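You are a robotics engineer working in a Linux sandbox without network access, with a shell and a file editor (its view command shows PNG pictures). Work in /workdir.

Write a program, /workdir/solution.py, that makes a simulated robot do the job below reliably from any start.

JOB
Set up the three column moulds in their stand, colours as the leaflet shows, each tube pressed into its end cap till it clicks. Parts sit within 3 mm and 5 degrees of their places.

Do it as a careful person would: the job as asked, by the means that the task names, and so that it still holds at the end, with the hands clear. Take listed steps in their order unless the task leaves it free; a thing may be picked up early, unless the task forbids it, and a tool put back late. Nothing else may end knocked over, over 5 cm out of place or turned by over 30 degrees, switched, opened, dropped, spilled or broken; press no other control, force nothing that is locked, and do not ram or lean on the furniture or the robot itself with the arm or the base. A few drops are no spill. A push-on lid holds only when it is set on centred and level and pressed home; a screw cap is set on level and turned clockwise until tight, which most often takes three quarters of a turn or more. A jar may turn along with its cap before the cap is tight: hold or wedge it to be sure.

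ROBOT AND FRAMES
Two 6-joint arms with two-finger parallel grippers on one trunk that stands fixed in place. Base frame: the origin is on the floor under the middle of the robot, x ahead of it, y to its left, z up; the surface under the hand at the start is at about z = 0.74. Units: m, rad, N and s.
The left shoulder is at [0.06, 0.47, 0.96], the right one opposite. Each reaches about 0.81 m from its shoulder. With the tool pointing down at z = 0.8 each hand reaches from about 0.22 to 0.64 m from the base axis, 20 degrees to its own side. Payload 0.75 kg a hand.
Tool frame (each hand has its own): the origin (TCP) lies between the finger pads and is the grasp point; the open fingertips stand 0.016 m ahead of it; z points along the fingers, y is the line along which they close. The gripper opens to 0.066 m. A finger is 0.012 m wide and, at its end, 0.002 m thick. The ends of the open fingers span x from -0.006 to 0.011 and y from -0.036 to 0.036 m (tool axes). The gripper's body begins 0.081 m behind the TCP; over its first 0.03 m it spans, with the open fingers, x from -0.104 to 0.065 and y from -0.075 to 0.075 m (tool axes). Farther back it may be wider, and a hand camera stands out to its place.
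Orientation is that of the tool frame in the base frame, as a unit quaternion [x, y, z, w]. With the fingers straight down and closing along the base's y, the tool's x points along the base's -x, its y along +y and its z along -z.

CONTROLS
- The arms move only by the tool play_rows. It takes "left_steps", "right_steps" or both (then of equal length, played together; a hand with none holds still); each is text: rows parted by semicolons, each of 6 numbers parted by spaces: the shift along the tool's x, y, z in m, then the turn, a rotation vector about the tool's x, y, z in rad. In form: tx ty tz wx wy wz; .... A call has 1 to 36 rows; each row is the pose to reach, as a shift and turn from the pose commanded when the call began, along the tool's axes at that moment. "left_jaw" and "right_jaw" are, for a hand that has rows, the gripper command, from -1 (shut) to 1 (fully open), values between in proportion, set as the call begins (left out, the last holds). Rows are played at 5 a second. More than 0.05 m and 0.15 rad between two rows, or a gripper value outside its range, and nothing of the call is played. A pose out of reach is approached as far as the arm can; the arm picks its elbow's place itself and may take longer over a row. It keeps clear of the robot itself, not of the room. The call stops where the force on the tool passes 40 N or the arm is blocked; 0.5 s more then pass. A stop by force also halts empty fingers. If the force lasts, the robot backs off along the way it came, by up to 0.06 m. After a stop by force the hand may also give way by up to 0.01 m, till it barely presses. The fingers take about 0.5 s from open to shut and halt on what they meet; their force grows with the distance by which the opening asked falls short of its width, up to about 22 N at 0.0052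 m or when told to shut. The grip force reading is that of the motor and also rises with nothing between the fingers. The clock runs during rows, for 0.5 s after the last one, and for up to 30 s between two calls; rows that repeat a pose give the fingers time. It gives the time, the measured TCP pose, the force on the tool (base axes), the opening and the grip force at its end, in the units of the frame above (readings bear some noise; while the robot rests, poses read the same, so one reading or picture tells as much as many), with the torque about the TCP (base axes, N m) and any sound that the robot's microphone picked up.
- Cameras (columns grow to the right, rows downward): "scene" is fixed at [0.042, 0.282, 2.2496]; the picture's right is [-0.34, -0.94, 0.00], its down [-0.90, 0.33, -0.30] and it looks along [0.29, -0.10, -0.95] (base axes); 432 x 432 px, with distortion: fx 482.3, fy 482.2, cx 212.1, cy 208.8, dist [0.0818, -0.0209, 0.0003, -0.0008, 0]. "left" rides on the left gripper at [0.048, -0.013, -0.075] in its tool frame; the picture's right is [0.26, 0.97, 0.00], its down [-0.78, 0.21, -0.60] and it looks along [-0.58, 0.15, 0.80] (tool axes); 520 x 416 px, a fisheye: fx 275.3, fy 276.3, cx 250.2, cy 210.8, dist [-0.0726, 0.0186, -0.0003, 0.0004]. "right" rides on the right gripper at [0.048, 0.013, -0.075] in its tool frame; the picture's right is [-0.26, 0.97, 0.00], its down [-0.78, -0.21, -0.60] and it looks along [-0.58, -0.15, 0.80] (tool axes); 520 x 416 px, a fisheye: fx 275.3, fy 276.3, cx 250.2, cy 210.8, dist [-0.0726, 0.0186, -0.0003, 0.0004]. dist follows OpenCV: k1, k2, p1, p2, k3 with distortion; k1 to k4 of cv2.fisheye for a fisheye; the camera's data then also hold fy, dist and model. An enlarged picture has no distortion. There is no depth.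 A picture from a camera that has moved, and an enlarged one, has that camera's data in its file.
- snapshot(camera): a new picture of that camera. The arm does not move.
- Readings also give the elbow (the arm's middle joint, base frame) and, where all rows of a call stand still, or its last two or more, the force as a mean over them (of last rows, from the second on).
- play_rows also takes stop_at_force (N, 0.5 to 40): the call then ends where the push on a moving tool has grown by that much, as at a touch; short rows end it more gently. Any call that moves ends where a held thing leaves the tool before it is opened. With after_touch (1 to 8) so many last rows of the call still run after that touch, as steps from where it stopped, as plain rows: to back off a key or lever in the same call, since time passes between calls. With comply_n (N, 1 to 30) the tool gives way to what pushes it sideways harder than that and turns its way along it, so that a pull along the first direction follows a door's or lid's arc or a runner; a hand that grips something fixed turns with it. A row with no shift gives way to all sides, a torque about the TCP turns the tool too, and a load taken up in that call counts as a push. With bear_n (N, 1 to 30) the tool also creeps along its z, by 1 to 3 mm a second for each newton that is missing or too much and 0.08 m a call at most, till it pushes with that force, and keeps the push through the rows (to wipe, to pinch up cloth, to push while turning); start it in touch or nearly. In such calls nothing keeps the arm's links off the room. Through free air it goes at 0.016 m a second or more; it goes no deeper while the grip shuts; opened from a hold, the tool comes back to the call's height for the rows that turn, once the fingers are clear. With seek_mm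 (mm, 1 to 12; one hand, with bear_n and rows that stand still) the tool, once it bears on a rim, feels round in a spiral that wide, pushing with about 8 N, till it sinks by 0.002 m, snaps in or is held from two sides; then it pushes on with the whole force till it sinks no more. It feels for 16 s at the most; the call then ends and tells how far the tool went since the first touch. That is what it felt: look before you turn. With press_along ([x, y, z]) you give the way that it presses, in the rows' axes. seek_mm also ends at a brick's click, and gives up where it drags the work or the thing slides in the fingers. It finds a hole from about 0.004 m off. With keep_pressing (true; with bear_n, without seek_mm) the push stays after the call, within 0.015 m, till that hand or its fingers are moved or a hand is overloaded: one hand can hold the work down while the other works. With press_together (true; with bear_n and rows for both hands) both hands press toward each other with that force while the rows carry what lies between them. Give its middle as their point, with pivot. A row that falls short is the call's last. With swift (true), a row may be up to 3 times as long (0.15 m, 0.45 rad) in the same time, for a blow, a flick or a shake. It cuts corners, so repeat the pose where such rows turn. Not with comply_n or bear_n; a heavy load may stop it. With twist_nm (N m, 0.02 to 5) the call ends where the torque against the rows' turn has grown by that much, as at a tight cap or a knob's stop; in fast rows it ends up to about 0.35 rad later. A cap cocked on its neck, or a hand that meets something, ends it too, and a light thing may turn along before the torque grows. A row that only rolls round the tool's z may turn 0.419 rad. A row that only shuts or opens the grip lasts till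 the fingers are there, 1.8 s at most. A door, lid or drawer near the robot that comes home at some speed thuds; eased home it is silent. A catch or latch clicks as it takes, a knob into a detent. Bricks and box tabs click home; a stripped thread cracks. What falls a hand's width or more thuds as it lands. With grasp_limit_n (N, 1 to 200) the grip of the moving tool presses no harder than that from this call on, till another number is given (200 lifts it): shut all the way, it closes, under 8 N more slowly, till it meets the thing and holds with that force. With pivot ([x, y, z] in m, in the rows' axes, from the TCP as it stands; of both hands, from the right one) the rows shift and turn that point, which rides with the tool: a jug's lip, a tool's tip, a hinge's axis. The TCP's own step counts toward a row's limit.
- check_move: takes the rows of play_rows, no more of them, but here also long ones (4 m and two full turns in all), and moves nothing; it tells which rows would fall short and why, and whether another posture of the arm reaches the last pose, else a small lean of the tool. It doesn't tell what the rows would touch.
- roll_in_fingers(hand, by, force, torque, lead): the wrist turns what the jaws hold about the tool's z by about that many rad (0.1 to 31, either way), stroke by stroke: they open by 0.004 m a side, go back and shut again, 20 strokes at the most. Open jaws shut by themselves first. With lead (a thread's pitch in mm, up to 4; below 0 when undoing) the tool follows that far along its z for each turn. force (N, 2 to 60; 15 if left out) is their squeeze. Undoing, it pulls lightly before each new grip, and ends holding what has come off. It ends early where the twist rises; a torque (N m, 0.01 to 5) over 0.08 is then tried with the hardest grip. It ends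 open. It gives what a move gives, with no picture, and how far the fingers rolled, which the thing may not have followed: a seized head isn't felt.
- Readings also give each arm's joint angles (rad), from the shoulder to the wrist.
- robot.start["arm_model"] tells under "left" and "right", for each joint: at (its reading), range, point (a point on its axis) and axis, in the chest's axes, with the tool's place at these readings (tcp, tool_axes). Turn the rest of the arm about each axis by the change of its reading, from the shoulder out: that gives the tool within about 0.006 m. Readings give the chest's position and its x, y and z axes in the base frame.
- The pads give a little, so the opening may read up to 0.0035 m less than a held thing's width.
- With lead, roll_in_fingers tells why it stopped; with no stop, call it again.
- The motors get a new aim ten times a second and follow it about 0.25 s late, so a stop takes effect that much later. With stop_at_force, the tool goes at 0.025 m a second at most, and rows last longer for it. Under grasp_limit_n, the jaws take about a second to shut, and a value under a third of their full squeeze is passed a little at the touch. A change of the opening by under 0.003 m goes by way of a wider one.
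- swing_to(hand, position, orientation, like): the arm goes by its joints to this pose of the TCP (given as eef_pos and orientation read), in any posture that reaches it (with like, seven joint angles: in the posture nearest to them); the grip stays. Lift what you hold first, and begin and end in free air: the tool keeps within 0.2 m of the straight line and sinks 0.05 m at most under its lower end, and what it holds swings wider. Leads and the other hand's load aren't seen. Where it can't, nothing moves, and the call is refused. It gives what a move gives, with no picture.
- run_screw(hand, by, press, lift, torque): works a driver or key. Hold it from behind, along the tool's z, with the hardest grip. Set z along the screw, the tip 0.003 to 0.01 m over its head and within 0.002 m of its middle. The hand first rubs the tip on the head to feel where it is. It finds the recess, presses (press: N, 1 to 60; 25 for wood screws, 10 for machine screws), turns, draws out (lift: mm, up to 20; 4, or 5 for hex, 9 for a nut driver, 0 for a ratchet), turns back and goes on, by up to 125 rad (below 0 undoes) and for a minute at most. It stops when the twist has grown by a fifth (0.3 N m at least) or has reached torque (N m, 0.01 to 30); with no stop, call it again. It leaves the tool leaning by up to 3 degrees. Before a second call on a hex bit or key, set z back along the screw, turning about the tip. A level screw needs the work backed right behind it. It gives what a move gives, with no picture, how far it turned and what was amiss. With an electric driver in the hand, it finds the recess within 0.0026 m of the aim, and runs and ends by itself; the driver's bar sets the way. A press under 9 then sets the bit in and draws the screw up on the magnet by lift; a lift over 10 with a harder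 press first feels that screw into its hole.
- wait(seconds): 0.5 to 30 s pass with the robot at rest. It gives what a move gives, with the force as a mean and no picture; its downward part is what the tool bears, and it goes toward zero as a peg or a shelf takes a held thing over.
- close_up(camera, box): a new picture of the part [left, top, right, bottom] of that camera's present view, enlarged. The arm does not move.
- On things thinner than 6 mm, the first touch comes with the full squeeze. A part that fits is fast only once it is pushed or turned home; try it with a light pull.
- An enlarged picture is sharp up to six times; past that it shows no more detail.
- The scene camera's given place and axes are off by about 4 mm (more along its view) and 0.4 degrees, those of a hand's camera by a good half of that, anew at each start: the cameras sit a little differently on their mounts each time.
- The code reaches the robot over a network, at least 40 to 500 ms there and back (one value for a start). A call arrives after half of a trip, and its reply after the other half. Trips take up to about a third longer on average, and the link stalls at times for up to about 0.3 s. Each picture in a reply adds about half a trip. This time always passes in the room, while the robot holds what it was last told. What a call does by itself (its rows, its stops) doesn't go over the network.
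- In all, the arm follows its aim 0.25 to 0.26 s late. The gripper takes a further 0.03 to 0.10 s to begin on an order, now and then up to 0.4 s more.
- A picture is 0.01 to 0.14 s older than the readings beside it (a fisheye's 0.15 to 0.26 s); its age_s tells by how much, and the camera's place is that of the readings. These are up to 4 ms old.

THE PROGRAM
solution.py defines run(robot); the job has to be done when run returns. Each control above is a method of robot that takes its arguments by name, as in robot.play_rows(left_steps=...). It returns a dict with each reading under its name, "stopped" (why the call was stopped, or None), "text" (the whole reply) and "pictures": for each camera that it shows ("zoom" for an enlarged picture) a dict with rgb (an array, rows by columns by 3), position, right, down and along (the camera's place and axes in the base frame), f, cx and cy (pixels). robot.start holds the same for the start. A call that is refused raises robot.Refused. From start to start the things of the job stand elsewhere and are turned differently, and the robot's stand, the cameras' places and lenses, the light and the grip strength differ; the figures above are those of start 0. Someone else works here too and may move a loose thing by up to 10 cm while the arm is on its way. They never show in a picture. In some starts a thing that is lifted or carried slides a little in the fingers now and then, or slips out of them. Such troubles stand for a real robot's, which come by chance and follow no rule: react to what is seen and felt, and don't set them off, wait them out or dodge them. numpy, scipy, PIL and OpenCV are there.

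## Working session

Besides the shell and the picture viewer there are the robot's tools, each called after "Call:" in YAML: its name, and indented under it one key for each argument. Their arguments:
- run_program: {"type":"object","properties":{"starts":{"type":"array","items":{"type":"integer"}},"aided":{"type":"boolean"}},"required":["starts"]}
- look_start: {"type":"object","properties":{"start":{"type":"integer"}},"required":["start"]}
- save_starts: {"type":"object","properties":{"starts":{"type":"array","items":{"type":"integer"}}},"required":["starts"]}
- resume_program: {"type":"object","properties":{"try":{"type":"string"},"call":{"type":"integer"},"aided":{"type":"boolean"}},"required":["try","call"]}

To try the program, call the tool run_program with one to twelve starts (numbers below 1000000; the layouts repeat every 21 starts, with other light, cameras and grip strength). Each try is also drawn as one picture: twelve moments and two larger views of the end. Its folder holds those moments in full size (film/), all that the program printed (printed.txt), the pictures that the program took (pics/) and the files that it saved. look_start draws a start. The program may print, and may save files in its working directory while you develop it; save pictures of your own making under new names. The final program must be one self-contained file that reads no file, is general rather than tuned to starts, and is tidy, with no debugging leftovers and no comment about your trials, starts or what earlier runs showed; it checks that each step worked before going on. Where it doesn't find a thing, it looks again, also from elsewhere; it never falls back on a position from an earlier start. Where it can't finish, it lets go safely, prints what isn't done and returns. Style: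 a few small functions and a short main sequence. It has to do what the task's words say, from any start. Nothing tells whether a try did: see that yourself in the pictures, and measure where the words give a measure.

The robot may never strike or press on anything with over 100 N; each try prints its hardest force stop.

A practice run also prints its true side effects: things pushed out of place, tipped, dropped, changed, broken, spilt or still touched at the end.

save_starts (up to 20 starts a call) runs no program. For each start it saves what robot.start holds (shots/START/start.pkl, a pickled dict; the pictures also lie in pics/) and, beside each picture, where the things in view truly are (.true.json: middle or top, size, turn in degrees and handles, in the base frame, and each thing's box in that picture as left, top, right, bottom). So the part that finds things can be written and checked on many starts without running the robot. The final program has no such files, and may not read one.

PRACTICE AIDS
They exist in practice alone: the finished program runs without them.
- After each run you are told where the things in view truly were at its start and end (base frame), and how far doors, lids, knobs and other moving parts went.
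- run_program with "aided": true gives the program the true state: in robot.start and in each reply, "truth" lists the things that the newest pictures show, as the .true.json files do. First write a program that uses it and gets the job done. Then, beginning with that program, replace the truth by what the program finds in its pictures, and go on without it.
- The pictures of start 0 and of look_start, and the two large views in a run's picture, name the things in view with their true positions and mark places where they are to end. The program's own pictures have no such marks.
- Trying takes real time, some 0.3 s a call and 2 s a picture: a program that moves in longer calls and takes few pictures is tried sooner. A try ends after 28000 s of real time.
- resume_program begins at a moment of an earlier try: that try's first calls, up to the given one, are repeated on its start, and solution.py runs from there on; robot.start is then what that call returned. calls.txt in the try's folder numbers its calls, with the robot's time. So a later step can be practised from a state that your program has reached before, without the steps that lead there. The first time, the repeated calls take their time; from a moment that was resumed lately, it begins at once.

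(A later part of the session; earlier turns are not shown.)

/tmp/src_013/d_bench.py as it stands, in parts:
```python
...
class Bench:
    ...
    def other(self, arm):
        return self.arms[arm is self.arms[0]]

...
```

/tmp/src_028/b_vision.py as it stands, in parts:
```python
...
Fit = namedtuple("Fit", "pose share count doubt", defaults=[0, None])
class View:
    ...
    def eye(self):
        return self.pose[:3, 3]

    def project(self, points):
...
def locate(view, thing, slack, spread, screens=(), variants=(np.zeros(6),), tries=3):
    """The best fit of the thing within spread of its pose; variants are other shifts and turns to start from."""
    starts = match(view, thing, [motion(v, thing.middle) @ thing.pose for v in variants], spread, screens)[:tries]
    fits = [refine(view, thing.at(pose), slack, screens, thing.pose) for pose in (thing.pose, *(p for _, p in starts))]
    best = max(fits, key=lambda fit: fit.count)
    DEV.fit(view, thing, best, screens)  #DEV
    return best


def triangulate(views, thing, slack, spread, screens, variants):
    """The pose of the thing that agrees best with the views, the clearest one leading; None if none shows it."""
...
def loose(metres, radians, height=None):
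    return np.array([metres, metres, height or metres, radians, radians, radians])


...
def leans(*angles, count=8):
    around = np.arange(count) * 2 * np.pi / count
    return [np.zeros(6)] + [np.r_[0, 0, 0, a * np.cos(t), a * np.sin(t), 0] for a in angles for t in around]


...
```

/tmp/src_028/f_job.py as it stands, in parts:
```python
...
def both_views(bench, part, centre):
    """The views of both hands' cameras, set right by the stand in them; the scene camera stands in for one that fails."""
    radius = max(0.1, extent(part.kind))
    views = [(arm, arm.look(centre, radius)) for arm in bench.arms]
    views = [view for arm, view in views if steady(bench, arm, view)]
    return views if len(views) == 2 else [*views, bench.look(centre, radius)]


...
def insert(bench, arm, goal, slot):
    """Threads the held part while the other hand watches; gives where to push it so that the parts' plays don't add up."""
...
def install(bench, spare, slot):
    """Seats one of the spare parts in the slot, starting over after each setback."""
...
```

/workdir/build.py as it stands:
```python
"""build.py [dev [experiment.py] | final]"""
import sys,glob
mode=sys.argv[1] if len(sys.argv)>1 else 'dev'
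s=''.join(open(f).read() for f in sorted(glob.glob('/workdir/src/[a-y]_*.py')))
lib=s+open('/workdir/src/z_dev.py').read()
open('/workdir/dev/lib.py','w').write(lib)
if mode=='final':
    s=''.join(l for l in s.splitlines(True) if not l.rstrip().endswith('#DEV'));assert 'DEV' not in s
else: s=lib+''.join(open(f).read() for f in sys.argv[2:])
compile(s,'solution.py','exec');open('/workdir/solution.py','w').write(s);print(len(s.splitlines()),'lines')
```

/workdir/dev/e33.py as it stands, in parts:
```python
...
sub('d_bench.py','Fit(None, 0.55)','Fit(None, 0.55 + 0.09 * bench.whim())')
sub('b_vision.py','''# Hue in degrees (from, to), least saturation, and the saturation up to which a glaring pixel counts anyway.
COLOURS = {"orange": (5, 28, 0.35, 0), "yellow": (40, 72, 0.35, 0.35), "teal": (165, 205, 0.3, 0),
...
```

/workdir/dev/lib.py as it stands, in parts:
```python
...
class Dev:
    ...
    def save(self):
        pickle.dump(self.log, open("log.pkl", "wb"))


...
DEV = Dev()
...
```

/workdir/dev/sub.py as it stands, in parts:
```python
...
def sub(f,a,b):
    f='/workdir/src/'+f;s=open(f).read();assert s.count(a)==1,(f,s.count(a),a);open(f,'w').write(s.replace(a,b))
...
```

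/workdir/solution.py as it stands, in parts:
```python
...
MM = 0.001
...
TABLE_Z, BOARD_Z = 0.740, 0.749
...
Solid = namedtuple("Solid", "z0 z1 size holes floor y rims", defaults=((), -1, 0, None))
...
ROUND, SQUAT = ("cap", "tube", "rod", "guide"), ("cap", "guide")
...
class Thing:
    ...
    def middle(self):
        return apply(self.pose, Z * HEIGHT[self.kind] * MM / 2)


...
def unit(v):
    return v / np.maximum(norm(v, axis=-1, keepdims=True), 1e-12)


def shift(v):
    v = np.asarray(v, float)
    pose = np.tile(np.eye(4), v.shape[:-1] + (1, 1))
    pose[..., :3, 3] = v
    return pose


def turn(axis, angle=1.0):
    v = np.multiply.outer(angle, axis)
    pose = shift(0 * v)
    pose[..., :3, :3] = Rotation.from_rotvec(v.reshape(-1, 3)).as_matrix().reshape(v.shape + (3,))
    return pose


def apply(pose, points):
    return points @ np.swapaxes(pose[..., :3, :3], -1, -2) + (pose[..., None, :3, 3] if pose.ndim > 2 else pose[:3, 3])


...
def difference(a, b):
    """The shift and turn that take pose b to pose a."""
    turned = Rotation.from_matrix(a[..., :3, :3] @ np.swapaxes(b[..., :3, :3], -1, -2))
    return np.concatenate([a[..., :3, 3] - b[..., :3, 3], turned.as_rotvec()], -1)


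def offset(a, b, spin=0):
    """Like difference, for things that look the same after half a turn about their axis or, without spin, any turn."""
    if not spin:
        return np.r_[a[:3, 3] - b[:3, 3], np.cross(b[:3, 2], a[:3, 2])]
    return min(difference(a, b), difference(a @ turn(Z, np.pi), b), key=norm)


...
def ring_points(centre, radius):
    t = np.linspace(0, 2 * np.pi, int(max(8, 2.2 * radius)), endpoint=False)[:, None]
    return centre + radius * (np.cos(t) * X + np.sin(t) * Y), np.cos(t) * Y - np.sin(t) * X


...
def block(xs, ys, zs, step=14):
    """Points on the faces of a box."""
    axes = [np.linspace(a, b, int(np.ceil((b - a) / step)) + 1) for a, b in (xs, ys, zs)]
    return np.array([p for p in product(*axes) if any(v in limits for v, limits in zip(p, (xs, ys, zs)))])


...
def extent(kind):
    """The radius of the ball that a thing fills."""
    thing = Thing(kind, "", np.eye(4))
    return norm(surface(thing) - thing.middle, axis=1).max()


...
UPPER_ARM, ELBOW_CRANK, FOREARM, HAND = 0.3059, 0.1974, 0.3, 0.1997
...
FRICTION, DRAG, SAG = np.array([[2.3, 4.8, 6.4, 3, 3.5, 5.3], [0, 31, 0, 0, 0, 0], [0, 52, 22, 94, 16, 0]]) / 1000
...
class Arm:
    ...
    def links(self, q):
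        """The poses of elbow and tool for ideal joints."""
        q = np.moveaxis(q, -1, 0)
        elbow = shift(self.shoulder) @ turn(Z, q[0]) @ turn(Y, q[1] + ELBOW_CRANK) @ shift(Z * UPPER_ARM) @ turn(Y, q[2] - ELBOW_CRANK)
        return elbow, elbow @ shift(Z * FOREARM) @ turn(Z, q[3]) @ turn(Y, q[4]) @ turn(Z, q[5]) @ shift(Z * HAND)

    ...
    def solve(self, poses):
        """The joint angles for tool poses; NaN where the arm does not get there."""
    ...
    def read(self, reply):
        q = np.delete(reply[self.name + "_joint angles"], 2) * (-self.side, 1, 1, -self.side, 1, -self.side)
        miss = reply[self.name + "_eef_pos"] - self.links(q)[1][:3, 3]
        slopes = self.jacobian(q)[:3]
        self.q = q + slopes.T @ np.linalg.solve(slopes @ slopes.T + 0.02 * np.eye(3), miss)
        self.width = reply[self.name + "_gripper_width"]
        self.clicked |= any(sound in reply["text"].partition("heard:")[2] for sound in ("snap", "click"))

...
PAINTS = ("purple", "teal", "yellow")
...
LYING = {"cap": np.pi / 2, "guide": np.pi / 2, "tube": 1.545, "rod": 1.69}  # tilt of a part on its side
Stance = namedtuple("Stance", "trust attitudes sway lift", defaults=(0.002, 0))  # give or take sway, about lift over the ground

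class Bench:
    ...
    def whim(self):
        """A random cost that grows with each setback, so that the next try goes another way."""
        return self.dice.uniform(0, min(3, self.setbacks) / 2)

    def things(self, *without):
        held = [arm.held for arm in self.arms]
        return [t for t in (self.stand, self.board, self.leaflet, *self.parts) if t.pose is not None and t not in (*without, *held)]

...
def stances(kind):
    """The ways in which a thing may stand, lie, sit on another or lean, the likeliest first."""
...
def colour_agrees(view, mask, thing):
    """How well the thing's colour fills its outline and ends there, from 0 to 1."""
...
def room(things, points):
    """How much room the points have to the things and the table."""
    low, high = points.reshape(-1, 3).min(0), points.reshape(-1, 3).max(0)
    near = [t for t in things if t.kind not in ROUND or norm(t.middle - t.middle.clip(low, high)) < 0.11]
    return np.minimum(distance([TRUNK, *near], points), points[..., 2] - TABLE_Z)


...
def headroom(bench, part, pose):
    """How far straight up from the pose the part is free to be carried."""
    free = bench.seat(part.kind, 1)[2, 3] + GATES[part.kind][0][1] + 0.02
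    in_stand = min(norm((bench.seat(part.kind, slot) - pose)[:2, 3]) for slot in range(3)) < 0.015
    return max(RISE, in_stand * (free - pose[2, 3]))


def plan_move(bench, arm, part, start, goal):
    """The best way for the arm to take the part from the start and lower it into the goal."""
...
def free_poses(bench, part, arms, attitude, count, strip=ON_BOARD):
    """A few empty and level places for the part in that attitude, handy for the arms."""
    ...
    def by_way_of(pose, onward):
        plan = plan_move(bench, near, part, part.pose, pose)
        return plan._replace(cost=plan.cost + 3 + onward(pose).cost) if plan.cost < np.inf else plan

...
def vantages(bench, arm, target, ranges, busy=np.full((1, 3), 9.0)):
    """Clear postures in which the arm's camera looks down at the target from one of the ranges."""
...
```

```bash
cd /workdir && rm -rf /tmp/src_pre && cp -r src /tmp/src_pre && cat > /tmp/wrap.txt <<'E'
@a33
    "guide": [Solid(8, 21, 27.5, [(0, 18.05)], rims=[21]), Solid(0, 8, 21.3, [(0, 18.05)], rims=[0]),
              Solid(6, 21, 8.2, [(0, 5)])],
@a38
    "finger": [Solid(z, z + 19, (8 + 0.37 * (5 - z), 3 + 0.2 * (5 - z)), y=2.5 + 0.2 * (5 - z))
               for z in (-2, -21, -40, -59)],
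@a41
        ((-22.2, 38.7, -45), (-0.8, 33, 15.8)),
        ((-0.8, 33, 15.8), (9, 33.3, 16.6)),
        ((9, 33.3, 16.6), (16.7, 50.4, -22)))],
@a168
            within = np.hypot(ends[..., 0], ends[..., 1] - y) < radius + skin
            hit &= ~(within & (ends[..., 2] > s.floor - skin)).all(0)
@a187
            if np.isscalar(s.size):
                beside = np.hypot(x, y - s.y) - max(s.size, 10)
            else:
                beside = np.maximum(abs(x) - s.size[0], abs(y - s.y) - s.size[1])
@a204
            levels = np.linspace(s.z0, s.z1, (s.z1 - s.z0) // 15 + 2)
            points += [ring_points((0, s.y, z), s.size)[0][::4] for z in levels]
@b5
# Hue in degrees (from, to), least saturation and brightness, and the saturation up to which a glaring pixel counts.
@b75
        a, b, c = (cv2.remap(self.tones, np.float32(grid + k * along), None, cv2.INTER_CUBIC,
                             borderMode=cv2.BORDER_REPLICATE) for k in (-1.5, 0, 1.5))
@b76
@b119
    small = cv2.resize(view.tones, None, fx=scale, fy=scale, interpolation=cv2.INTER_AREA)
    small = cv2.GaussianBlur(small, (0, 0), 0.6)
@b121
    strength = (gx * gx + gy * gy).sum(2, keepdims=True)
    field = np.dstack([(gx * gx - gy * gy).sum(2), (2 * gx * gy).sum(2)]) / (strength + 400)
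@b135
        window = field[v:v + h + 2 * r, u:u + w + 2 * r]
        _, score, _, at = cv2.minMaxLoc(cv2.matchTemplate(window, template, cv2.TM_CCORR))
@b152
    fits = [locate(view, thing, slack, spread, screens, variants, 2) for view in views]
    lead = max(fits, key=lambda fit: fit.share * fit.count, default=None)
@b157
        fit = locate(view, thing.at(lead.pose), slack / 2, 0.003, screens)
@b160
            depth = np.r_[0.004 * (thing.middle - view.eye), 0, 0, 0]
            doubt = 2 * fit.doubt + np.outer(depth, depth) + np.diag(loose(0.0003, 0.002) ** 2)
            weights.append((2 * fit.share - 0.8) ** 3 * inv(doubt))
@b171
    return [np.r_[sight * d, unit(sight) * a]
            for d in np.arange(-depth, depth + 0.001, 0.03) for a in np.arange(-roll, roll + 0.001, 0.02)]
@c46
        upper_arm = shift(self.shoulder) @ turn(Z, q[0]) @ turn(Y, q[1] + ELBOW_CRANK)
        elbow = upper_arm @ shift(Z * UPPER_ARM) @ turn(Y, q[2] - ELBOW_CRANK)
@c72
        span = x * x + y * y + z * z - UPPER_ARM ** 2 - FOREARM ** 2
        bend = np.arccos(np.clip(span / (2 * UPPER_ARM * FOREARM), -1, 1))
@c76
        twist, roll = np.arctan2(m[..., 1, 2], m[..., 0, 2]), np.arctan2(m[..., 2, 1], -m[..., 2, 0])
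        pitch = np.arccos(m[..., 2, 2].clip(-1, 1))
@c77
        fine = ((bend > 0.2) & (bend < 2.5) & (np.hypot(x, y) > 0.19) & (lift < 1.39) & (abs(twist) < 2.9)
@c78
                & (abs(roll) < 3) & (pitch > 0.15) & (pitch < np.where(abs(roll) < 1.8, 2, 1.65)))
@c84
        self.sightings = [s for s in self.sightings if abs(s[0] - self.q).max() > 0.1]
        self.sightings.append((self.q, camera_pose @ inv(self.mount)))
@c158
            lesson = leads[-1] * miss * (0.1, 0.25, 0.06, 0.03, 0.06, 0.03)
            self.friction = (self.friction + lesson).clip(-0.2 * DRAG, 0.013)
@c181
        """Lowers what it holds between two heights over the mouth, circling by the easy joints to find its way in."""
@c185
        circling = 0.65 * np.exp(0.8j * rows) + 0.35 * np.exp(0.35j * rows)
        sweep = np.interp(rows, (2, 6, 28, 32), (0, 0.6 * width, width, 0)) * circling
@d12
# A thing in a stance has one of its attitudes, give or take sway, and is about lift over the ground.
Stance = namedtuple("Stance", "trust attitudes sway lift", defaults=(0.002, 0))
@d22
        self.stand, self.board = Thing("stand", "wooden"), Thing("board", "green")
        self.leaflet = Thing("leaflet", "white")
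@d32
        without += tuple(arm.held for arm in self.arms)
@d33
        return [t for t in (self.stand, self.board, self.leaflet, *self.parts)
                if t.pose is not None and t not in without]
@d40
        seated = [t for t in self.parts if t.slot is not None]
        return replace(self.stand, riders=[t.at(inv(self.stand.pose) @ t.pose) for t in seated])
@d57
        lowest = {"stand": BOARD_Z, "yoke": BOARD_Z + 0.01, "leaflet": BOARD_Z}.get(thing.kind, TABLE_Z)
        floor = np.full(len(points), lowest)
@d73
        askew = [[turn(v[3:]) for v in leans(*angles, count=32)[1:]]
                 for angles in np.arange(1, 16).reshape(5, 3) * np.pi / 16]
@d77
    odd = [Stance(0.85, level, lift=lift) for lift in (0.03, 0.06, 0.09, 0.12)]
    odd += [Stance(0.85, some, 0.2, 0.005) for some in askew]
@d82
    """Scored poses at which the thing's outline and colour show in a wide view; once upset, it may lie anyhow."""
@d91
    likely = stances(thing.kind)[:None if upset else 1]
    attitudes = [a for stance in likely if not stance.lift for a in stance.attitudes]
@d131
    slack = (0.03, 0.03, 0.0002 + stance.lift, stance.sway, stance.sway, 0.2)
    screens = [t for t in bench.things() if t.kind in ROUND]
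@d139
    """Fits the thing in a close view of the spot; its colour has to agree, and an odd stance to fit much better."""
@d145
        belief = np.clip(fit.count / 50, 0, 1) * stance.trust * colour_agrees(view, mask, thing.at(fit.pose))
        fit = fit._replace(share=fit.share * belief)
@d157
    best, tried = Fit(None, 0.55 + 0.09 * bench.whim()), []
    taken = [t.middle for t in bench.things() if t.kind in ROUND]
@d180
    body = np.vstack([points for arm, q in postures.items()
                      for points in (arm.body(q), np.linspace(arm.shoulder, arm.links(q)[0][:3, 3]))])
@d200
        for y, x in product((0.45, 0.15), (-0.1, 0.15)):
            spot = apply(bench.board.pose, np.array([x, arm.side * y, 0]))
@d227
    patches = [block((-97, -77), (y - 10, y + 10), (0, 0), 1) for y in (-130, -151, -172)]
    moulds = apply(bench.leaflet.pose, np.array(patches) * MM)
@d230
        rgb = cv2.remap(cv2.blur(view.rgb, (3, 3)), np.float32(view.project(moulds)), None, cv2.INTER_LINEAR)
        r, g, b = cv2.split(np.log(rgb + 5.0))
@e15
# Where parts may be set down between two moves, in mm ahead of the board's middle.
ON_BOARD, BEFORE_BOARD = (-118, 118), (-183, -183)
@e33
    cost = (np.exp((0.7 - elbow) / 0.14) + np.exp((elbow - 2.6) / 0.1) + np.exp((lift - 1.15) / 0.03)
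@e34
            + np.exp((0.27 - pitch) / 0.08) + 0.15 * twist ** 2 + 0.06 * roll ** 2 + np.exp((abs(roll) - 2.9) / 0.06))
@e63
    ends = [shift(np.outer((0, 0.5, 1), Z * headroom(bench, part, pose)))[:, None] @ pose @ spins
            for pose in (start, shift(Z * 0.002) @ goal)]
@e89
    stretch = np.max([abs(norm((spots - arm.shoulder)[:, :2], axis=1) - 0.45) for arm in arms], axis=0)
    cost = stretch + 0.2 * np.exp(-space / 0.02)
@e98
    """The part's next move: into its goal, else upright to where a hand can take it on, else laid another way."""
@e110
        uprights = free_poses(bench, part, [near], np.eye(4), 2)
        return best(plan_move(bench, near, part, pose, upright) for upright in uprights)
@e116
            stops = free_poses(bench, part, (near, far), np.eye(4), 4, strip)
            plan = best([plan, *(by_way_of(pose, finish) for pose in stops)])
@e119
        stops = [pose for attitude in lying for pose in free_poses(bench, part, [near], attitude, 2)]
        plan = best(by_way_of(pose, stand_up) for pose in stops)
@e129
    lengths = [max(norm(difference(a, b)[:3]) / 0.034, norm(p - q) / 0.15, 0.01)
               for a, b, p, q in zip(tools, tools[1:], corners, corners[1:])]
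@e144
        to_other = other.query(points[:, ::3], distance_upper_bound=0.08)[0]
        return np.minimum(room(things, points).min(1), to_other.min(1) - 0.03)
@e148
        moves = [Z * up + inward * back for up in (0, 0.03, 0.06, 0.1, 0.15, 0.21) for back in (0, 0.05, 0.13)][1:]
@e178
    attitudes = [*product((0.15, 0.3, 0.45, 0.6), (0,)), *product((0.85, 1.0, 1.15), (-2.8, 2.8))]
@e179
    aims = [shift(target) @ turn(Z, bearing + side) @ turn(Y, np.pi - lean) @ turn(Z, roll)
            for side in np.arange(-0.75, 0.8, 0.25) for lean, roll in attitudes]
@e180
    q = arm.solve(np.array([aim @ shift(-arm.mount[:3, 3] - reach * sight) for aim in aims for reach in ranges]))
@e183
    to_busy = cKDTree(busy).query(points, distance_upper_bound=0.1)[0]
    return q[(room(bench.things(), points).min(1) > 0.025) & (to_busy.min(1) > 0.065)]
@e192
        novelty = norm(options[:, None] - chosen, axis=2).min(1)
        chosen.append(options[np.argmax(novelty - 9 * (options[:, 5] * arm.side < -2))])
@e210
    passes = [(0.045, loose(0.02, 0.1), 0.06, 0.12)] * rough + [(0.01, loose(0.003, 0.01), 0, 0)]
    for spread, slack, depth, roll in passes:
@f10
    ranges = np.add((0.16, 0.2, 0.25, 0.31, 0.39), 0.6 * extent(part.kind))
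    options = vantages(bench, watcher, part.pose[:3, 3], ranges, busy)
@f23
    """Views of both hands' cameras, set right by the stand in them; the scene camera stands in for one that fails."""
@f49
    leeway = loose(0.006, 0.055, 0.005 if part.kind == "rod" else 0.002)
    return part.pose is not None and abs(offset(part.pose, seat) / leeway).max() < 1
@f56
    views = both_views(bench, part, part.middle)
    pose = triangulate(views, part, loose(0.002, sway), 0.008, bench.screens(part), leans(2 * sway))
@f76
    fits = [locate(view, guess, slack, spread, bench.screens(part), variants) for guess in guesses]
    fit = max(fits, key=lambda fit: fit.count)
@f126
        target = next(t for t in (bench.stand, *bench.parts)
                      if t.kind == kind and (t.slot == slot or kind not in ROUND))
@f166
    """Threads the held part while the other hand watches; gives where to push it so that the plays don't add up."""
@f262
            fitting = [part for part in parts if part.colour == colours[slot] or part.colour not in PAINTS]
            install(bench, [part for part in fitting if part.slot is None], slot)
E
python3 - <<'E'
import glob,re
ed={}
for blk in open('/tmp/wrap.txt').read().split('\n@'):
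    blk=blk.lstrip('@');head,*body=blk.rstrip('\n').split('\n');ed[head[0],int(head[1:])]=body
for f in glob.glob('/workdir/src/[a-f]_*.py'):
    c=f.split('/')[-1][0];L=open(f).read().split('\n')
    for (cc,n) in sorted(ed,key=lambda k:-k[1]):
        if cc==c:
            if (cc,n) in [('b',76),('c',78),('d',32),('e',34),('e',180)]: print(cc,n,L[n-1])
            L[n-1:n]=ed[cc,n]
    open(f,'w').write('\n'.join(L))
import sys;sys.path.insert(0,'/workdir/dev')
from sub import *
sub('b_vision.py','''    best = max(fits, key=lambda fit: fit.count)
    DEV.fit(view, thing, best, screens)  #DEV
    return best''','''    DEV.fit(view, thing, max(fits, key=lambda fit: fit.count), screens)  #DEV
    return max(fits, key=lambda fit: fit.count)''')
E
python3 build.py final; awk 'length($0)>120' solution.py; sed -n '/^def run/,$p' src/f_job.py
python3 - <<'E'
import ast,builtins,collections
src=open('/workdir/solution.py').read();t=ast.parse(src)
loads=collections.Counter(n.id for n in ast.walk(t) if isinstance(n,ast.Name) and isinstance(n.ctx,ast.Load))
attrs=collections.Counter(n.attr for n in ast.walk(t) if isinstance(n,ast.Attribute) and isinstance(n.ctx,ast.Load))
top=set()
for n in t.body:
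    if isinstance(n,(ast.FunctionDef,ast.ClassDef)): top.add(n.name)
    elif isinstance(n,(ast.Import,ast.ImportFrom)): top|={(a.asname or a.name) for a in n.names}
    elif isinstance(n,ast.Assign): top|={m.id for x in n.targets for m in ast.walk(x) if isinstance(m,ast.Name)}
print('unused top',[n for n in top if not loads[n]])
for c in [n for n in t.body if isinstance(n,ast.ClassDef)]:
    print(c.name,[f.name for f in c.body if isinstance(f,ast.FunctionDef) and not attrs[f.name] and not f.name.startswith('__')],{n.attr for n in ast.walk(c) if isinstance(n,ast.Attribute) and isinstance(n.ctx,ast.Store) and not attrs[n.attr]})
fs=[f for n in t.body for f in ([n] if isinstance(n,ast.FunctionDef) else [m for m in getattr(n,'body',[]) if isinstance(m,ast.FunctionDef)])]
for f in fs:
    st={n.id for n in ast.walk(f) if isinstance(n,ast.Name) and isinstance(n.ctx,ast.Store)}|{a.arg for a in ast.walk(f) if isinstance(a,ast.arg)}|{n.name for n in ast.walk(f) if isinstance(n,ast.FunctionDef) and n is not f}|{n.name for n in ast.walk(f) if isinstance(n,ast.ExceptHandler) and n.name}
    ld={n.id for n in ast.walk(f) if isinstance(n,ast.Name) and isinstance(n.ctx,ast.Load)}
    un=st-ld-{'_','self'};ud=ld-st-top-set(dir(builtins));sh=st&top
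    if un or ud or sh: print(f.name,'unused',un,'undefined',ud,'shadows',sh)
print(len(fs),'functions; longest',sorted(((f.end_lineno-f.lineno+1,f.name) for f in fs),reverse=True)[:8])
E
```

```text
b 76                    for k in (-1.5, 0, 1.5))
e 180                             for side in np.arange(-0.75, 0.8, 0.25) for lean, roll in stances for reach in ranges]))
e 34             + 0.15 * twist ** 2 + 0.06 * roll ** 2 + np.exp((abs(roll) - 2.9) / 0.06))
c 78                 & (pitch > 0.15) & (pitch < np.where(abs(roll) < 1.8, 2, 1.65)))
d 32         held = [arm.held for arm in self.arms]
1360 lines
def run(robot):
    bench = Bench(robot)
    try:
        survey(bench, from_above)
        for arm in bench.arms:
            calibrate(bench, arm)
        survey(bench, from_the_hands)
        DEV.state(bench)  #DEV
        assemble(bench, read_leaflet(bench))
    except Exception as reason:
        DEV.say("GIVEUP", reason, traceback.format_exc())  #DEV
        print(f"Stopping: {reason}. Not in place: {', '.join(str(part) for part in bench.parts if part.slot is None)}.")
    for _ in range(3):
        with suppress(Setback, robot.Refused):
            return let_go(bench)
unused top ['run']
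Setback [] set()
Slip [] set()
Thing [] set()
View [] set()
Arm [] set()
Bench [] set()
119 functions; longest [(29, 'plan_next'), (29, 'match'), (28, 'travel'), (26, 'move'), (21, 'plan_move'), (20, 'hidden'), (19, 'solid_edges'), (19, 'play')]
```

```bash
cd /workdir && rm -rf /tmp/src_036 && cp -r src /tmp/src_036 && python3 build.py final
```

```text
1360 lines
```

Call:
run_program:
  starts: [200,201,202,203,204,205,206,207,208,209,210,211]

```text
start 200: the program ran to its end; ended at 1144 s after 474 calls; force stops 0; side effects: none; picture: runs/036_start200/film.png
truly, at the start (base frame, m): yoke middle [0.347, 0.07, 0.765], turned -90.0 degrees; end cap middle [0.347, 0.285, 0.761], turned -90.0 degrees; pull-through rod middle [0.428, -0.248, 0.824], turned 146.0 degrees; rod guide middle [0.426, -0.174, 0.759], turned -174.0 degrees; end cap middle [0.347, 0.371, 0.761], turned -90.0 degrees; pull-through rod middle [0.326, -0.246, 0.824], turned 25.0 degrees; rod guide middle [0.323, -0.34, 0.759], turned -111.0 degrees; end cap middle [0.339, 0.483, 0.761], turned -61.0 degrees; pull-through rod middle [0.55, -0.158, 0.824], turned -88.0 degrees; rod guide middle [0.568, -0.289, 0.759], turned -41.0 degrees; mould tube middle [0.492, 0.285, 0.804], turned 90.0 degrees; mould tube middle [0.492, 0.371, 0.804], turned 90.0 degrees; mould tube middle [0.473, 0.478, 0.804], turned 48.0 degrees; column mould board middle [0.432, 0.07, 0.749], turned -90.0 degrees; column stand middle [0.502, 0.07, 0.793], turned -90.0 degrees
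truly, at the end (base frame, m): yoke middle [0.501, 0.071, 0.823], turned -90.0 degrees; end cap middle [0.5, 0.0, 0.771], turned 101.0 degrees; pull-through rod middle [0.5, 0.142, 0.838], turned 72.0 degrees; rod guide middle [0.501, 0.142, 0.876], turned -145.0 degrees; end cap middle [0.5, 0.071, 0.771], turned 149.0 degrees; pull-through rod middle [0.501, 0.071, 0.838], turned 126.0 degrees; rod guide middle [0.5, 0.071, 0.876], turned 129.0 degrees; end cap middle [0.501, 0.142, 0.771], turned 131.0 degrees; pull-through rod middle [0.5, 0.0, 0.838], turned -51.0 degrees; rod guide middle [0.5, 0.0, 0.876], turned -51.0 degrees; mould tube middle [0.5, 0.0, 0.818], turned 10.0 degrees; mould tube middle [0.5, 0.071, 0.818], turned 32.0 degrees; mould tube middle [0.501, 0.142, 0.818], turned -2.0 degrees

start 201: the program ran to its end; ended at 1047 s after 438 calls; force stops 0; side effects: none; picture: runs/036_start201/film.png
truly, at the start (base frame, m): yoke middle [0.397, 0.12, 0.765], turned -90.0 degrees; end cap middle [0.397, 0.335, 0.761], turned -90.0 degrees; pull-through rod middle [0.523, -0.097, 0.824], turned 80.0 degrees; rod guide middle [0.366, -0.177, 0.759], turned 145.0 degrees; end cap middle [0.397, 0.421, 0.761], turned -90.0 degrees; pull-through rod middle [0.425, -0.383, 0.815], turned -36.0 degrees; rod guide middle [0.644, -0.242, 0.756], turned -168.0 degrees; end cap middle [0.396, 0.529, 0.761], turned -28.0 degrees; pull-through rod middle [0.61, -0.146, 0.824], turned -179.0 degrees; rod guide middle [0.316, -0.086, 0.755], turned -90.0 degrees; mould tube middle [0.542, 0.335, 0.804], turned 90.0 degrees; mould tube middle [0.542, 0.421, 0.804], turned 90.0 degrees; mould tube middle [0.542, 0.507, 0.804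], turned 90.0 degrees; column mould board middle [0.482, 0.12, 0.749], turned -90.0 degrees; column stand middle [0.552, 0.12, 0.793], turned -90.0 degrees
truly, at the end (base frame, m): yoke middle [0.551, 0.12, 0.823], turned -90.0 degrees; end cap middle [0.551, 0.047, 0.771], turned 149.0 degrees; pull-through rod middle [0.552, 0.191, 0.838], turned 150.0 degrees; rod guide middle [0.552, 0.191, 0.876], turned 105.0 degrees; end cap middle [0.551, 0.119, 0.771], turned 161.0 degrees; pull-through rod middle [0.552, 0.12, 0.838], turned -96.0 degrees; rod guide middle [0.551, 0.119, 0.876], turned 172.0 degrees; end cap middle [0.552, 0.191, 0.771], turned 170.0 degrees; pull-through rod middle [0.552, 0.048, 0.838], turned 169.0 degrees; rod guide middle [0.551, 0.048, 0.876], turned 142.0 degrees; mould tube middle [0.551, 0.047, 0.818], turned 34.0 degrees; mould tube middle [0.551, 0.119, 0.818], turned 22.0 degrees; mould tube middle [0.552, 0.191, 0.818], turned 30.0 degrees

start 202: the program ran to its end; ended at 1286 s after 550 calls; force stops 0; side effects: none; picture: runs/036_start202/film.png
truly, at the start (base frame, m): yoke middle [0.397, 0.12, 0.765], turned -90.0 degrees; end cap middle [0.371, 0.33, 0.761], turned 6.0 degrees; pull-through rod middle [0.4, -0.089, 0.824], turned -176.0 degrees; rod guide middle [0.31, -0.104, 0.754], turned -147.0 degrees; end cap middle [0.395, 0.459, 0.761], turned -176.0 degrees; pull-through rod middle [0.602, -0.412, 0.752], turned 175.0 degrees; rod guide middle [0.467, -0.224, 0.759], turned -176.0 degrees; end cap middle [0.427, 0.568, 0.757], turned 95.0 degrees; pull-through rod middle [0.61, -0.092, 0.824], turned -94.0 degrees; rod guide middle [0.615, -0.166, 0.759], turned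 93.0 degrees; mould tube middle [0.542, 0.335, 0.804], turned 90.0 degrees; mould tube middle [0.542, 0.421, 0.804], turned 90.0 degrees; mould tube middle [0.59, 0.535, 0.804], turned 101.0 degrees; column mould board middle [0.482, 0.12, 0.749], turned -90.0 degrees; column stand middle [0.552, 0.12, 0.793], turned -90.0 degrees
truly, at the end (base frame, m): yoke middle [0.551, 0.12, 0.823], turned -90.0 degrees; end cap middle [0.551, 0.049, 0.771], turned 172.0 degrees; pull-through rod middle [0.552, 0.191, 0.838], turned -145.0 degrees; rod guide middle [0.552, 0.191, 0.876], turned -166.0 degrees; end cap middle [0.551, 0.12, 0.771], turned 79.0 degrees; pull-through rod middle [0.55, 0.121, 0.838], turned 57.0 degrees; rod guide middle [0.55, 0.12, 0.876], turned -156.0 degrees; end cap middle [0.552, 0.191, 0.771], turned -120.0 degrees; pull-through rod middle [0.55, 0.049, 0.838], turned -107.0 degrees; rod guide middle [0.551, 0.049, 0.876], turned 72.0 degrees; mould tube middle [0.551, 0.049, 0.818], turned 25.0 degrees; mould tube middle [0.551, 0.12, 0.818], turned 31.0 degrees; mould tube middle [0.552, 0.191, 0.818], turned 42.0 degrees
Trying again: the orange cap is not where it was.

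start 203: the program ran to its end; ended at 1137 s after 496 calls; force stops 0; side effects: none; picture: runs/036_start203/film.png
truly, at the start (base frame, m): yoke middle [0.397, 0.07, 0.765], turned -90.0 degrees; end cap middle [0.397, 0.285, 0.761], turned -90.0 degrees; pull-through rod middle [0.623, -0.173, 0.824], turned 77.0 degrees; rod guide middle [0.451, -0.261, 0.759], turned 35.0 degrees; end cap middle [0.42, 0.396, 0.761], turned 160.0 degrees; pull-through rod middle [0.555, -0.209, 0.824], turned 116.0 degrees; rod guide middle [0.404, -0.408, 0.75], turned 32.0 degrees; end cap middle [0.394, 0.482, 0.761], turned -178.0 degrees; pull-through rod middle [0.685, -0.447, 0.752], turned 180.0 degrees; rod guide middle [0.336, -0.159, 0.759], turned -170.0 degrees; mould tube middle [0.542, 0.285, 0.804], turned 90.0 degrees; mould tube middle [0.542, 0.371, 0.804], turned 90.0 degrees; mould tube middle [0.533, 0.558, 0.795], turned -20.0 degrees; column mould board middle [0.482, 0.07, 0.749], turned -90.0 degrees; column stand middle [0.552, 0.07, 0.793], turned -90.0 degrees
truly, at the end (base frame, m): yoke middle [0.552, 0.07, 0.823], turned -90.0 degrees; end cap middle [0.552, -0.001, 0.771], turned -28.0 degrees; pull-through rod middle [0.551, 0.143, 0.838], turned 95.0 degrees; rod guide middle [0.552, 0.142, 0.876], turned 101.0 degrees; end cap middle [0.552, 0.07, 0.771], turned -159.0 degrees; pull-through rod middle [0.552, 0.071, 0.838], turned -178.0 degrees; rod guide middle [0.551, 0.07, 0.876], turned 124.0 degrees; end cap middle [0.552, 0.143, 0.771], turned 44.0 degrees; pull-through rod middle [0.551, -0.002, 0.838], turned 11.0 degrees; rod guide middle [0.551, -0.001, 0.876], turned -69.0 degrees; mould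 tube middle [0.552, -0.001, 0.818], turned 1.0 degrees; mould tube middle [0.552, 0.07, 0.818], turned 89.0 degrees; mould tube middle [0.552, 0.143, 0.818], turned -51.0 degrees

start 204: the program ran to its end; ended at 2075 s after 606 calls; force stops 0; side effects: none; picture: runs/036_start204/film.png
truly, at the start (base frame, m): yoke middle [0.297, 0.07, 0.765], turned -90.0 degrees; end cap middle [0.297, 0.285, 0.761], turned -90.0 degrees; pull-through rod middle [0.298, -0.317, 0.824], turned -97.0 degrees; rod guide middle [0.502, -0.224, 0.759], turned -14.0 degrees; end cap middle [0.297, 0.371, 0.761], turned -90.0 degrees; pull-through rod middle [0.294, -0.237, 0.824], turned -137.0 degrees; rod guide middle [0.535, -0.34, 0.757], turned -62.0 degrees; end cap middle [0.364, 0.561, 0.752], turned -93.0 degrees; pull-through rod middle [0.198, -0.176, 0.815], turned 90.0 degrees; rod guide middle [0.406, -0.454, 0.75], turned -119.0 degrees; mould tube middle [0.442, 0.285, 0.804], turned 90.0 degrees; mould tube middle [0.442, 0.371, 0.804], turned 90.0 degrees; mould tube middle [0.599, 0.471, 0.766], turned -85.0 degrees; column mould board middle [0.382, 0.07, 0.749], turned -90.0 degrees; column stand middle [0.452, 0.07, 0.793], turned -90.0 degrees
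truly, at the end (base frame, m): yoke middle [0.453, 0.069, 0.823], turned -90.0 degrees; end cap middle [0.453, -0.003, 0.771], turned 78.0 degrees; pull-through rod middle [0.453, 0.141, 0.838], turned 176.0 degrees; rod guide middle [0.453, 0.142, 0.876], turned 32.0 degrees; end cap middle [0.453, 0.069, 0.771], turned 39.0 degrees; pull-through rod middle [0.453, 0.068, 0.838], turned 121.0 degrees; rod guide middle [0.453, 0.069, 0.876], turned 51.0 degrees; end cap middle [0.453, 0.142, 0.771], turned 150.0 degrees; pull-through rod middle [0.454, -0.003, 0.838], turned 130.0 degrees; rod guide middle [0.453, -0.003, 0.876], turned 151.0 degrees; mould tube middle [0.453, -0.003, 0.818], turned 100.0 degrees; mould tube middle [0.453, 0.069, 0.818], turned 39.0 degrees; mould tube middle [0.453, 0.142, 0.818], turned 176.0 degrees

start 205: the program ran to its end; ended at 1130 s after 497 calls; force stops 0; side effects: none; picture: runs/036_start205/film.png
truly, at the start (base frame, m): yoke middle [0.397, 0.07, 0.765], turned -90.0 degrees; end cap middle [0.397, 0.285, 0.761], turned -90.0 degrees; pull-through rod middle [0.474, -0.419, 0.815], turned -170.0 degrees; rod guide middle [0.62, -0.212, 0.759], turned -105.0 degrees; end cap middle [0.397, 0.371, 0.761], turned -90.0 degrees; pull-through rod middle [0.48, -0.277, 0.824], turned 101.0 degrees; rod guide middle [0.317, -0.297, 0.756], turned -81.0 degrees; end cap middle [0.576, 0.574, 0.752], turned 143.0 degrees; pull-through rod middle [0.539, -0.197, 0.824], turned 174.0 degrees; rod guide middle [0.335, -0.21, 0.759], turned -12.0 degrees; mould tube middle [0.542, 0.285, 0.804], turned 90.0 degrees; mould tube middle [0.542, 0.371, 0.804], turned 90.0 degrees; mould tube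 middle [0.6, 0.466, 0.804], turned -109.0 degrees; column mould board middle [0.482, 0.07, 0.749], turned -90.0 degrees; column stand middle [0.552, 0.07, 0.793], turned -90.0 degrees; leaflet middle [0.75, 0.115, 0.873], turned -89.0 degrees
truly, at the end (base frame, m): yoke middle [0.551, 0.07, 0.823], turned -90.0 degrees; end cap middle [0.551, -0.001, 0.771], turned 161.0 degrees; pull-through rod middle [0.552, 0.142, 0.838], turned -101.0 degrees; rod guide middle [0.552, 0.141, 0.876], turned -85.0 degrees; end cap middle [0.552, 0.07, 0.771], turned 146.0 degrees; pull-through rod middle [0.552, 0.069, 0.838], turned 20.0 degrees; rod guide middle [0.552, 0.07, 0.876], turned 7.0 degrees; end cap middle [0.552, 0.142, 0.771], turned -158.0 degrees; pull-through rod middle [0.552, -0.001, 0.838], turned 133.0 degrees; rod guide middle [0.551, -0.001, 0.876], turned -111.0 degrees; mould tube middle [0.551, -0.001, 0.818], turned 4.0 degrees; mould tube middle [0.552, 0.07, 0.818], turned 20.0 degrees; mould tube middle [0.552, 0.142, 0.818], turned -157.0 degrees

start 206: the program ran to its end; ended at 1051 s after 456 calls; force stops 0; side effects: none; picture: runs/036_start206/film.png
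truly, at the start (base frame, m): yoke middle [0.397, 0.02, 0.765], turned -90.0 degrees; end cap middle [0.397, 0.235, 0.761], turned -90.0 degrees; pull-through rod middle [0.307, -0.314, 0.815], turned -21.0 degrees; rod guide middle [0.47, -0.299, 0.759], turned -14.0 degrees; end cap middle [0.397, 0.321, 0.761], turned -90.0 degrees; pull-through rod middle [0.409, -0.461, 0.815], turned -15.0 degrees; rod guide middle [0.511, -0.195, 0.759], turned 18.0 degrees; end cap middle [0.409, 0.523, 0.752], turned 139.0 degrees; pull-through rod middle [0.551, -0.343, 0.824], turned -113.0 degrees; rod guide middle [0.306, -0.011, 0.751], turned 2.0 degrees; mould tube middle [0.542, 0.235, 0.804], turned 90.0 degrees; mould tube middle [0.542, 0.321, 0.804], turned 90.0 degrees; mould tube middle [0.561, 0.525, 0.795], turned 106.0 degrees; column mould board middle [0.482, 0.02, 0.749], turned -90.0 degrees; column stand middle [0.552, 0.02, 0.793], turned -90.0 degrees; leaflet middle [0.791, 0.041, 0.873], turned -81.0 degrees
truly, at the end (base frame, m): yoke middle [0.552, 0.019, 0.823], turned -90.0 degrees; end cap middle [0.551, -0.052, 0.771], turned -146.0 degrees; pull-through rod middle [0.551, 0.091, 0.838], turned 53.0 degrees; rod guide middle [0.552, 0.091, 0.876], turned 76.0 degrees; end cap middle [0.552, 0.019, 0.771], turned -41.0 degrees; pull-through rod middle [0.551, 0.018, 0.838], turned 125.0 degrees; rod guide middle [0.551, 0.019, 0.876], turned -21.0 degrees; end cap middle [0.552, 0.091, 0.771], turned -92.0 degrees; pull-through rod middle [0.55, -0.052, 0.838], turned -38.0 degrees; rod guide middle [0.55, -0.052, 0.876], turned -118.0 degrees; mould tube middle [0.551, -0.052, 0.818], turned 20.0 degrees; mould tube middle [0.552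, 0.019, 0.818], turned 109.0 degrees; mould tube middle [0.552, 0.091, 0.818], turned 77.0 degrees

start 207: the program ran to its end; ended at 1249 s after 499 calls; force stops 0; side effects: none; picture: runs/036_start207/film.png
truly, at the start (base frame, m): yoke middle [0.397, 0.07, 0.765], turned -90.0 degrees; end cap middle [0.397, 0.285, 0.761], turned -90.0 degrees; pull-through rod middle [0.478, -0.305, 0.824], turned 101.0 degrees; rod guide middle [0.323, -0.252, 0.757], turned 151.0 degrees; end cap middle [0.397, 0.371, 0.761], turned -90.0 degrees; pull-through rod middle [0.573, -0.157, 0.824], turned 10.0 degrees; rod guide middle [0.63, -0.301, 0.759], turned -3.0 degrees; end cap middle [0.342, 0.576, 0.752], turned 133.0 degrees; pull-through rod middle [0.458, -0.419, 0.815], turned 32.0 degrees; rod guide middle [0.312, -0.109, 0.755], turned 87.0 degrees; mould tube middle [0.542, 0.285, 0.804], turned 90.0 degrees; mould tube middle [0.542, 0.371, 0.804], turned 90.0 degrees; mould tube middle [0.519, 0.567, 0.795], turned -62.0 degrees; column mould board middle [0.482, 0.07, 0.749], turned -90.0 degrees; column stand middle [0.552, 0.07, 0.793], turned -90.0 degrees; leaflet middle [0.778, 0.172, 0.873], turned -96.0 degrees
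truly, at the end (base frame, m): yoke middle [0.552, 0.07, 0.823], turned -90.0 degrees; end cap middle [0.552, -0.002, 0.771], turned 146.0 degrees; pull-through rod middle [0.552, 0.141, 0.838], turned 161.0 degrees; rod guide middle [0.551, 0.142, 0.876], turned -57.0 degrees; end cap middle [0.552, 0.07, 0.771], turned -43.0 degrees; pull-through rod middle [0.553, 0.07, 0.838], turned 67.0 degrees; rod guide middle [0.552, 0.07, 0.876], turned -3.0 degrees; end cap middle [0.552, 0.142, 0.771], turned -41.0 degrees; pull-through rod middle [0.553, -0.002, 0.838], turned -38.0 degrees; rod guide middle [0.553, -0.002, 0.876], turned -35.0 degrees; mould tube middle [0.552, -0.002, 0.818], turned 9.0 degrees; mould tube middle [0.552, 0.07, 0.818], turned 79.0 degrees; mould tube middle [0.552, 0.142, 0.818], turned -113.0 degrees

start 208: the program ran to its end; ended at 1323 s after 528 calls; force stops 0; side effects: none; picture: runs/036_start208/film.png
truly, at the start (base frame, m): yoke middle [0.447, 0.02, 0.765], turned -90.0 degrees; end cap middle [0.447, 0.235, 0.761], turned -90.0 degrees; pull-through rod middle [0.759, -0.445, 0.815], turned 94.0 degrees; rod guide middle [0.423, -0.245, 0.759], turned -3.0 degrees; end cap middle [0.447, 0.321, 0.761], turned -90.0 degrees; pull-through rod middle [0.651, -0.197, 0.824], turned -21.0 degrees; rod guide middle [0.36, -0.367, 0.754], turned 94.0 degrees; end cap middle [0.447, 0.52, 0.752], turned 103.0 degrees; pull-through rod middle [0.53, -0.399, 0.824], turned -89.0 degrees; rod guide middle [0.545, -0.299, 0.759], turned 67.0 degrees; mould tube middle [0.592, 0.235, 0.804], turned 90.0 degrees; mould tube middle [0.569, 0.395, 0.804], turned 2.0 degrees; mould tube middle [0.601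, 0.482, 0.795], turned 48.0 degrees; column mould board middle [0.532, 0.02, 0.749], turned -90.0 degrees; column stand middle [0.602, 0.02, 0.793], turned -90.0 degrees
truly, at the end (base frame, m): yoke middle [0.602, 0.021, 0.823], turned -90.0 degrees; end cap middle [0.602, -0.051, 0.771], turned -74.0 degrees; pull-through rod middle [0.601, 0.092, 0.838], turned 76.0 degrees; rod guide middle [0.602, 0.092, 0.876], turned 16.0 degrees; end cap middle [0.602, 0.02, 0.771], turned 153.0 degrees; pull-through rod middle [0.602, 0.02, 0.838], turned -72.0 degrees; rod guide middle [0.603, 0.02, 0.876], turned 75.0 degrees; end cap middle [0.601, 0.091, 0.771], turned -164.0 degrees; pull-through rod middle [0.602, -0.05, 0.838], turned 30.0 degrees; rod guide middle [0.601, -0.051, 0.876], turned 168.0 degrees; mould tube middle [0.602, -0.051, 0.818], turned 31.0 degrees; mould tube middle [0.602, 0.02, 0.818], turned -117.0 degrees; mould tube middle [0.601, 0.092, 0.818], turned -52.0 degrees

start 209: the program ran to its end; ended at 1635 s after 519 calls; force stops 0; side effects: none; picture: runs/036_start209/film.png
truly, at the start (base frame, m): yoke middle [0.397, 0.02, 0.765], turned -90.0 degrees; end cap middle [0.397, 0.235, 0.761], turned -90.0 degrees; pull-through rod middle [0.445, -0.274, 0.824], turned -117.0 degrees; rod guide middle [0.336, -0.277, 0.759], turned 72.0 degrees; end cap middle [0.397, 0.321, 0.761], turned -90.0 degrees; pull-through rod middle [0.54, -0.256, 0.824], turned -98.0 degrees; rod guide middle [0.47, -0.402, 0.759], turned -120.0 degrees; end cap middle [0.494, 0.543, 0.752], turned 120.0 degrees; pull-through rod middle [0.424, -0.188, 0.824], turned 98.0 degrees; rod guide middle [0.315, -0.002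, 0.755], turned 9.0 degrees; mould tube middle [0.542, 0.235, 0.804], turned 90.0 degrees; mould tube middle [0.542, 0.321, 0.804], turned 90.0 degrees; mould tube middle [0.537, 0.44, 0.804], turned -141.0 degrees; column mould board middle [0.482, 0.02, 0.749], turned -90.0 degrees; column stand middle [0.552, 0.02, 0.793], turned -90.0 degrees
truly, at the end (base frame, m): yoke middle [0.552, 0.02, 0.823], turned -90.0 degrees; end cap middle [0.552, -0.051, 0.771], turned -143.0 degrees; pull-through rod middle [0.551, 0.091, 0.838], turned 162.0 degrees; rod guide middle [0.551, 0.091, 0.876], turned 153.0 degrees; end cap middle [0.552, 0.02, 0.771], turned -40.0 degrees; pull-through rod middle [0.552, 0.02, 0.838], turned -168.0 degrees; rod guide middle [0.551, 0.02, 0.876], turned 141.0 degrees; end cap middle [0.552, 0.092, 0.771], turned -100.0 degrees; pull-through rod middle [0.553, -0.05, 0.838], turned 49.0 degrees; rod guide middle [0.553, -0.051, 0.876], turned -121.0 degrees; mould tube middle [0.552, -0.051, 0.818], turned 11.0 degrees; mould tube middle [0.552, 0.02, 0.818], turned -1.0 degrees; mould tube middle [0.552, 0.092, 0.818], turned -150.0 degrees

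start 210: the program ran to its end; ended at 1247 s after 451 calls; force stops 0; side effects: none; picture: runs/036_start210/film.png
truly, at the start (base frame, m): yoke middle [0.397, 0.12, 0.765], turned -90.0 degrees; end cap middle [0.397, 0.335, 0.761], turned -90.0 degrees; pull-through rod middle [0.462, -0.184, 0.824], turned -102.0 degrees; rod guide middle [0.472, -0.376, 0.75], turned 19.0 degrees; end cap middle [0.397, 0.421, 0.761], turned -90.0 degrees; pull-through rod middle [0.586, -0.074, 0.824], turned 91.0 degrees; rod guide middle [0.31, 0.029, 0.754], turned -112.0 degrees; end cap middle [0.378, 0.53, 0.761], turned -121.0 degrees; pull-through rod middle [0.38, -0.179, 0.824], turned -141.0 degrees; rod guide middle [0.608, -0.2, 0.759], turned 102.0 degrees; mould tube middle [0.542, 0.335, 0.804], turned 90.0 degrees; mould tube middle [0.545, 0.454, 0.804], turned 87.0 degrees; mould tube middle [0.53, 0.619, 0.795], turned 7.0 degrees; column mould board middle [0.482, 0.12, 0.749], turned -90.0 degrees; column stand middle [0.552, 0.12, 0.793], turned -90.0 degrees
truly, at the end (base frame, m): yoke middle [0.552, 0.12, 0.823], turned -90.0 degrees; end cap middle [0.552, 0.048, 0.771], turned 151.0 degrees; pull-through rod middle [0.552, 0.192, 0.838], turned -132.0 degrees; rod guide middle [0.553, 0.191, 0.876], turned 79.0 degrees; end cap middle [0.551, 0.121, 0.771], turned -55.0 degrees; pull-through rod middle [0.552, 0.121, 0.838], turned 146.0 degrees; rod guide middle [0.552, 0.121, 0.876], turned -172.0 degrees; end cap middle [0.552, 0.191, 0.771], turned 113.0 degrees; pull-through rod middle [0.552, 0.047, 0.838], turned -101.0 degrees; rod guide middle [0.552, 0.048, 0.876], turned 70.0 degrees; mould tube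 middle [0.552, 0.048, 0.818], turned 0.0 degrees; mould tube middle [0.551, 0.121, 0.818], turned 35.0 degrees; mould tube middle [0.552, 0.191, 0.818], turned -63.0 degrees

start 211: the program ran to its end; ended at 1478 s after 563 calls; force stops 0; side effects: none; picture: runs/036_start211/film.png
truly, at the start (base frame, m): yoke middle [0.397, 0.07, 0.765], turned -90.0 degrees; end cap middle [0.397, 0.285, 0.761], turned -90.0 degrees; pull-through rod middle [0.657, -0.415, 0.815], turned -50.0 degrees; rod guide middle [0.453, -0.154, 0.759], turned -64.0 degrees; end cap middle [0.397, 0.371, 0.761], turned -90.0 degrees; pull-through rod middle [0.736, -0.204, 0.752], turned 92.0 degrees; rod guide middle [0.421, -0.265, 0.759], turned 54.0 degrees; end cap middle [0.396, 0.519, 0.757], turned -14.0 degrees; pull-through rod middle [0.594, -0.138, 0.824], turned -84.0 degrees; rod guide middle [0.316, -0.17, 0.755], turned -175.0 degrees; mould tube middle [0.542, 0.285, 0.804], turned 90.0 degrees; mould tube middle [0.542, 0.371, 0.804], turned 90.0 degrees; mould tube middle [0.509, 0.562, 0.766], turned 175.0 degrees; column mould board middle [0.482, 0.07, 0.749], turned -90.0 degrees; column stand middle [0.552, 0.07, 0.793], turned -90.0 degrees; leaflet middle [0.767, 0.084, 0.873], turned -94.0 degrees
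truly, at the end (base frame, m): yoke middle [0.551, 0.07, 0.823], turned -90.0 degrees; end cap middle [0.552, -0.003, 0.771], turned -46.0 degrees; pull-through rod middle [0.551, 0.142, 0.838], turned 41.0 degrees; rod guide middle [0.552, 0.142, 0.876], turned -24.0 degrees; end cap middle [0.552, 0.07, 0.771], turned 163.0 degrees; pull-through rod middle [0.551, 0.069, 0.838], turned 72.0 degrees; rod guide middle [0.552, 0.07, 0.876], turned 70.0 degrees; end cap middle [0.552, 0.142, 0.771], turned -156.0 degrees; pull-through rod middle [0.552, -0.002, 0.838], turned -35.0 degrees; rod guide middle [0.552, -0.003, 0.876], turned 44.0 degrees; mould tube middle [0.552, -0.003, 0.818], turned 0.0 degrees; mould tube middle [0.552, 0.07, 0.818], turned 23.0 degrees; mould tube middle [0.552, 0.142, 0.818], turned 114.0 degrees
Trying again: the yellow guide has left the fingers.
```

```bash
cd /workdir; cat > dev/ends.py <<'E'
"""ends.py RUNprefix: montage of the stand in the last film frame -> /tmp/m.png"""
import sys,glob,pickle,json,numpy as np,cv2
from PIL import Image,ImageDraw
ds=sorted(glob.glob(f'/workdir/runs/{sys.argv[1]}_start*'));out=Image.new('RGB',(4*300,200*((len(ds)+3)//4)))
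for k,d in enumerate(ds):
    im=Image.open(sorted(glob.glob(d+'/film/*.png'))[-1]).convert('RGB')
    j=json.load(open(sorted(glob.glob(d+'/pics/*scene*.json'))[0]))
    p=np.array([.54,.06,.82])-j['position'];z=p@j['along'];s=im.size[0]/432
    u,v=(j['cx']+j['f']*p@j['right']/z)*s,(j['cy']+j['f']*p@j['down']/z)*s;r=j['f']*.24/z*s
    c=im.crop((int(u-r*1.2),int(v-r*.8),int(u+r*1.2),int(v+r*.8))).resize((300,200),Image.LANCZOS);ImageDraw.Draw(c).text((3,3),d.split('start')[-1],fill='red')
    out.paste(c,(k%4*300,k//4*200))
out.save('/tmp/m.png')
E
ls runs/036_start200/pics | head -5; cat runs/036_start200/pics/000_scene.json | head -c 600; python3 dev/ends.py 036
```

```text
000_left.json
000_left.png
000_right.json
000_right.png
000_scene.json
{"position": [0.048, 0.0869, 1.8428], "right": [-0.2263, -0.9741, 0.0], "down": [-0.9151, 0.2126, -0.3427], "along": [0.3339, -0.0776, -0.9394], "f": 338.6, "cx": 212.1, "cy": 208.8, "fy": 338.5, "dist": [0.0818, -0.0209, 0.0003, -0.0008, 0], "model": "radial", "age_s": 0.136}
```

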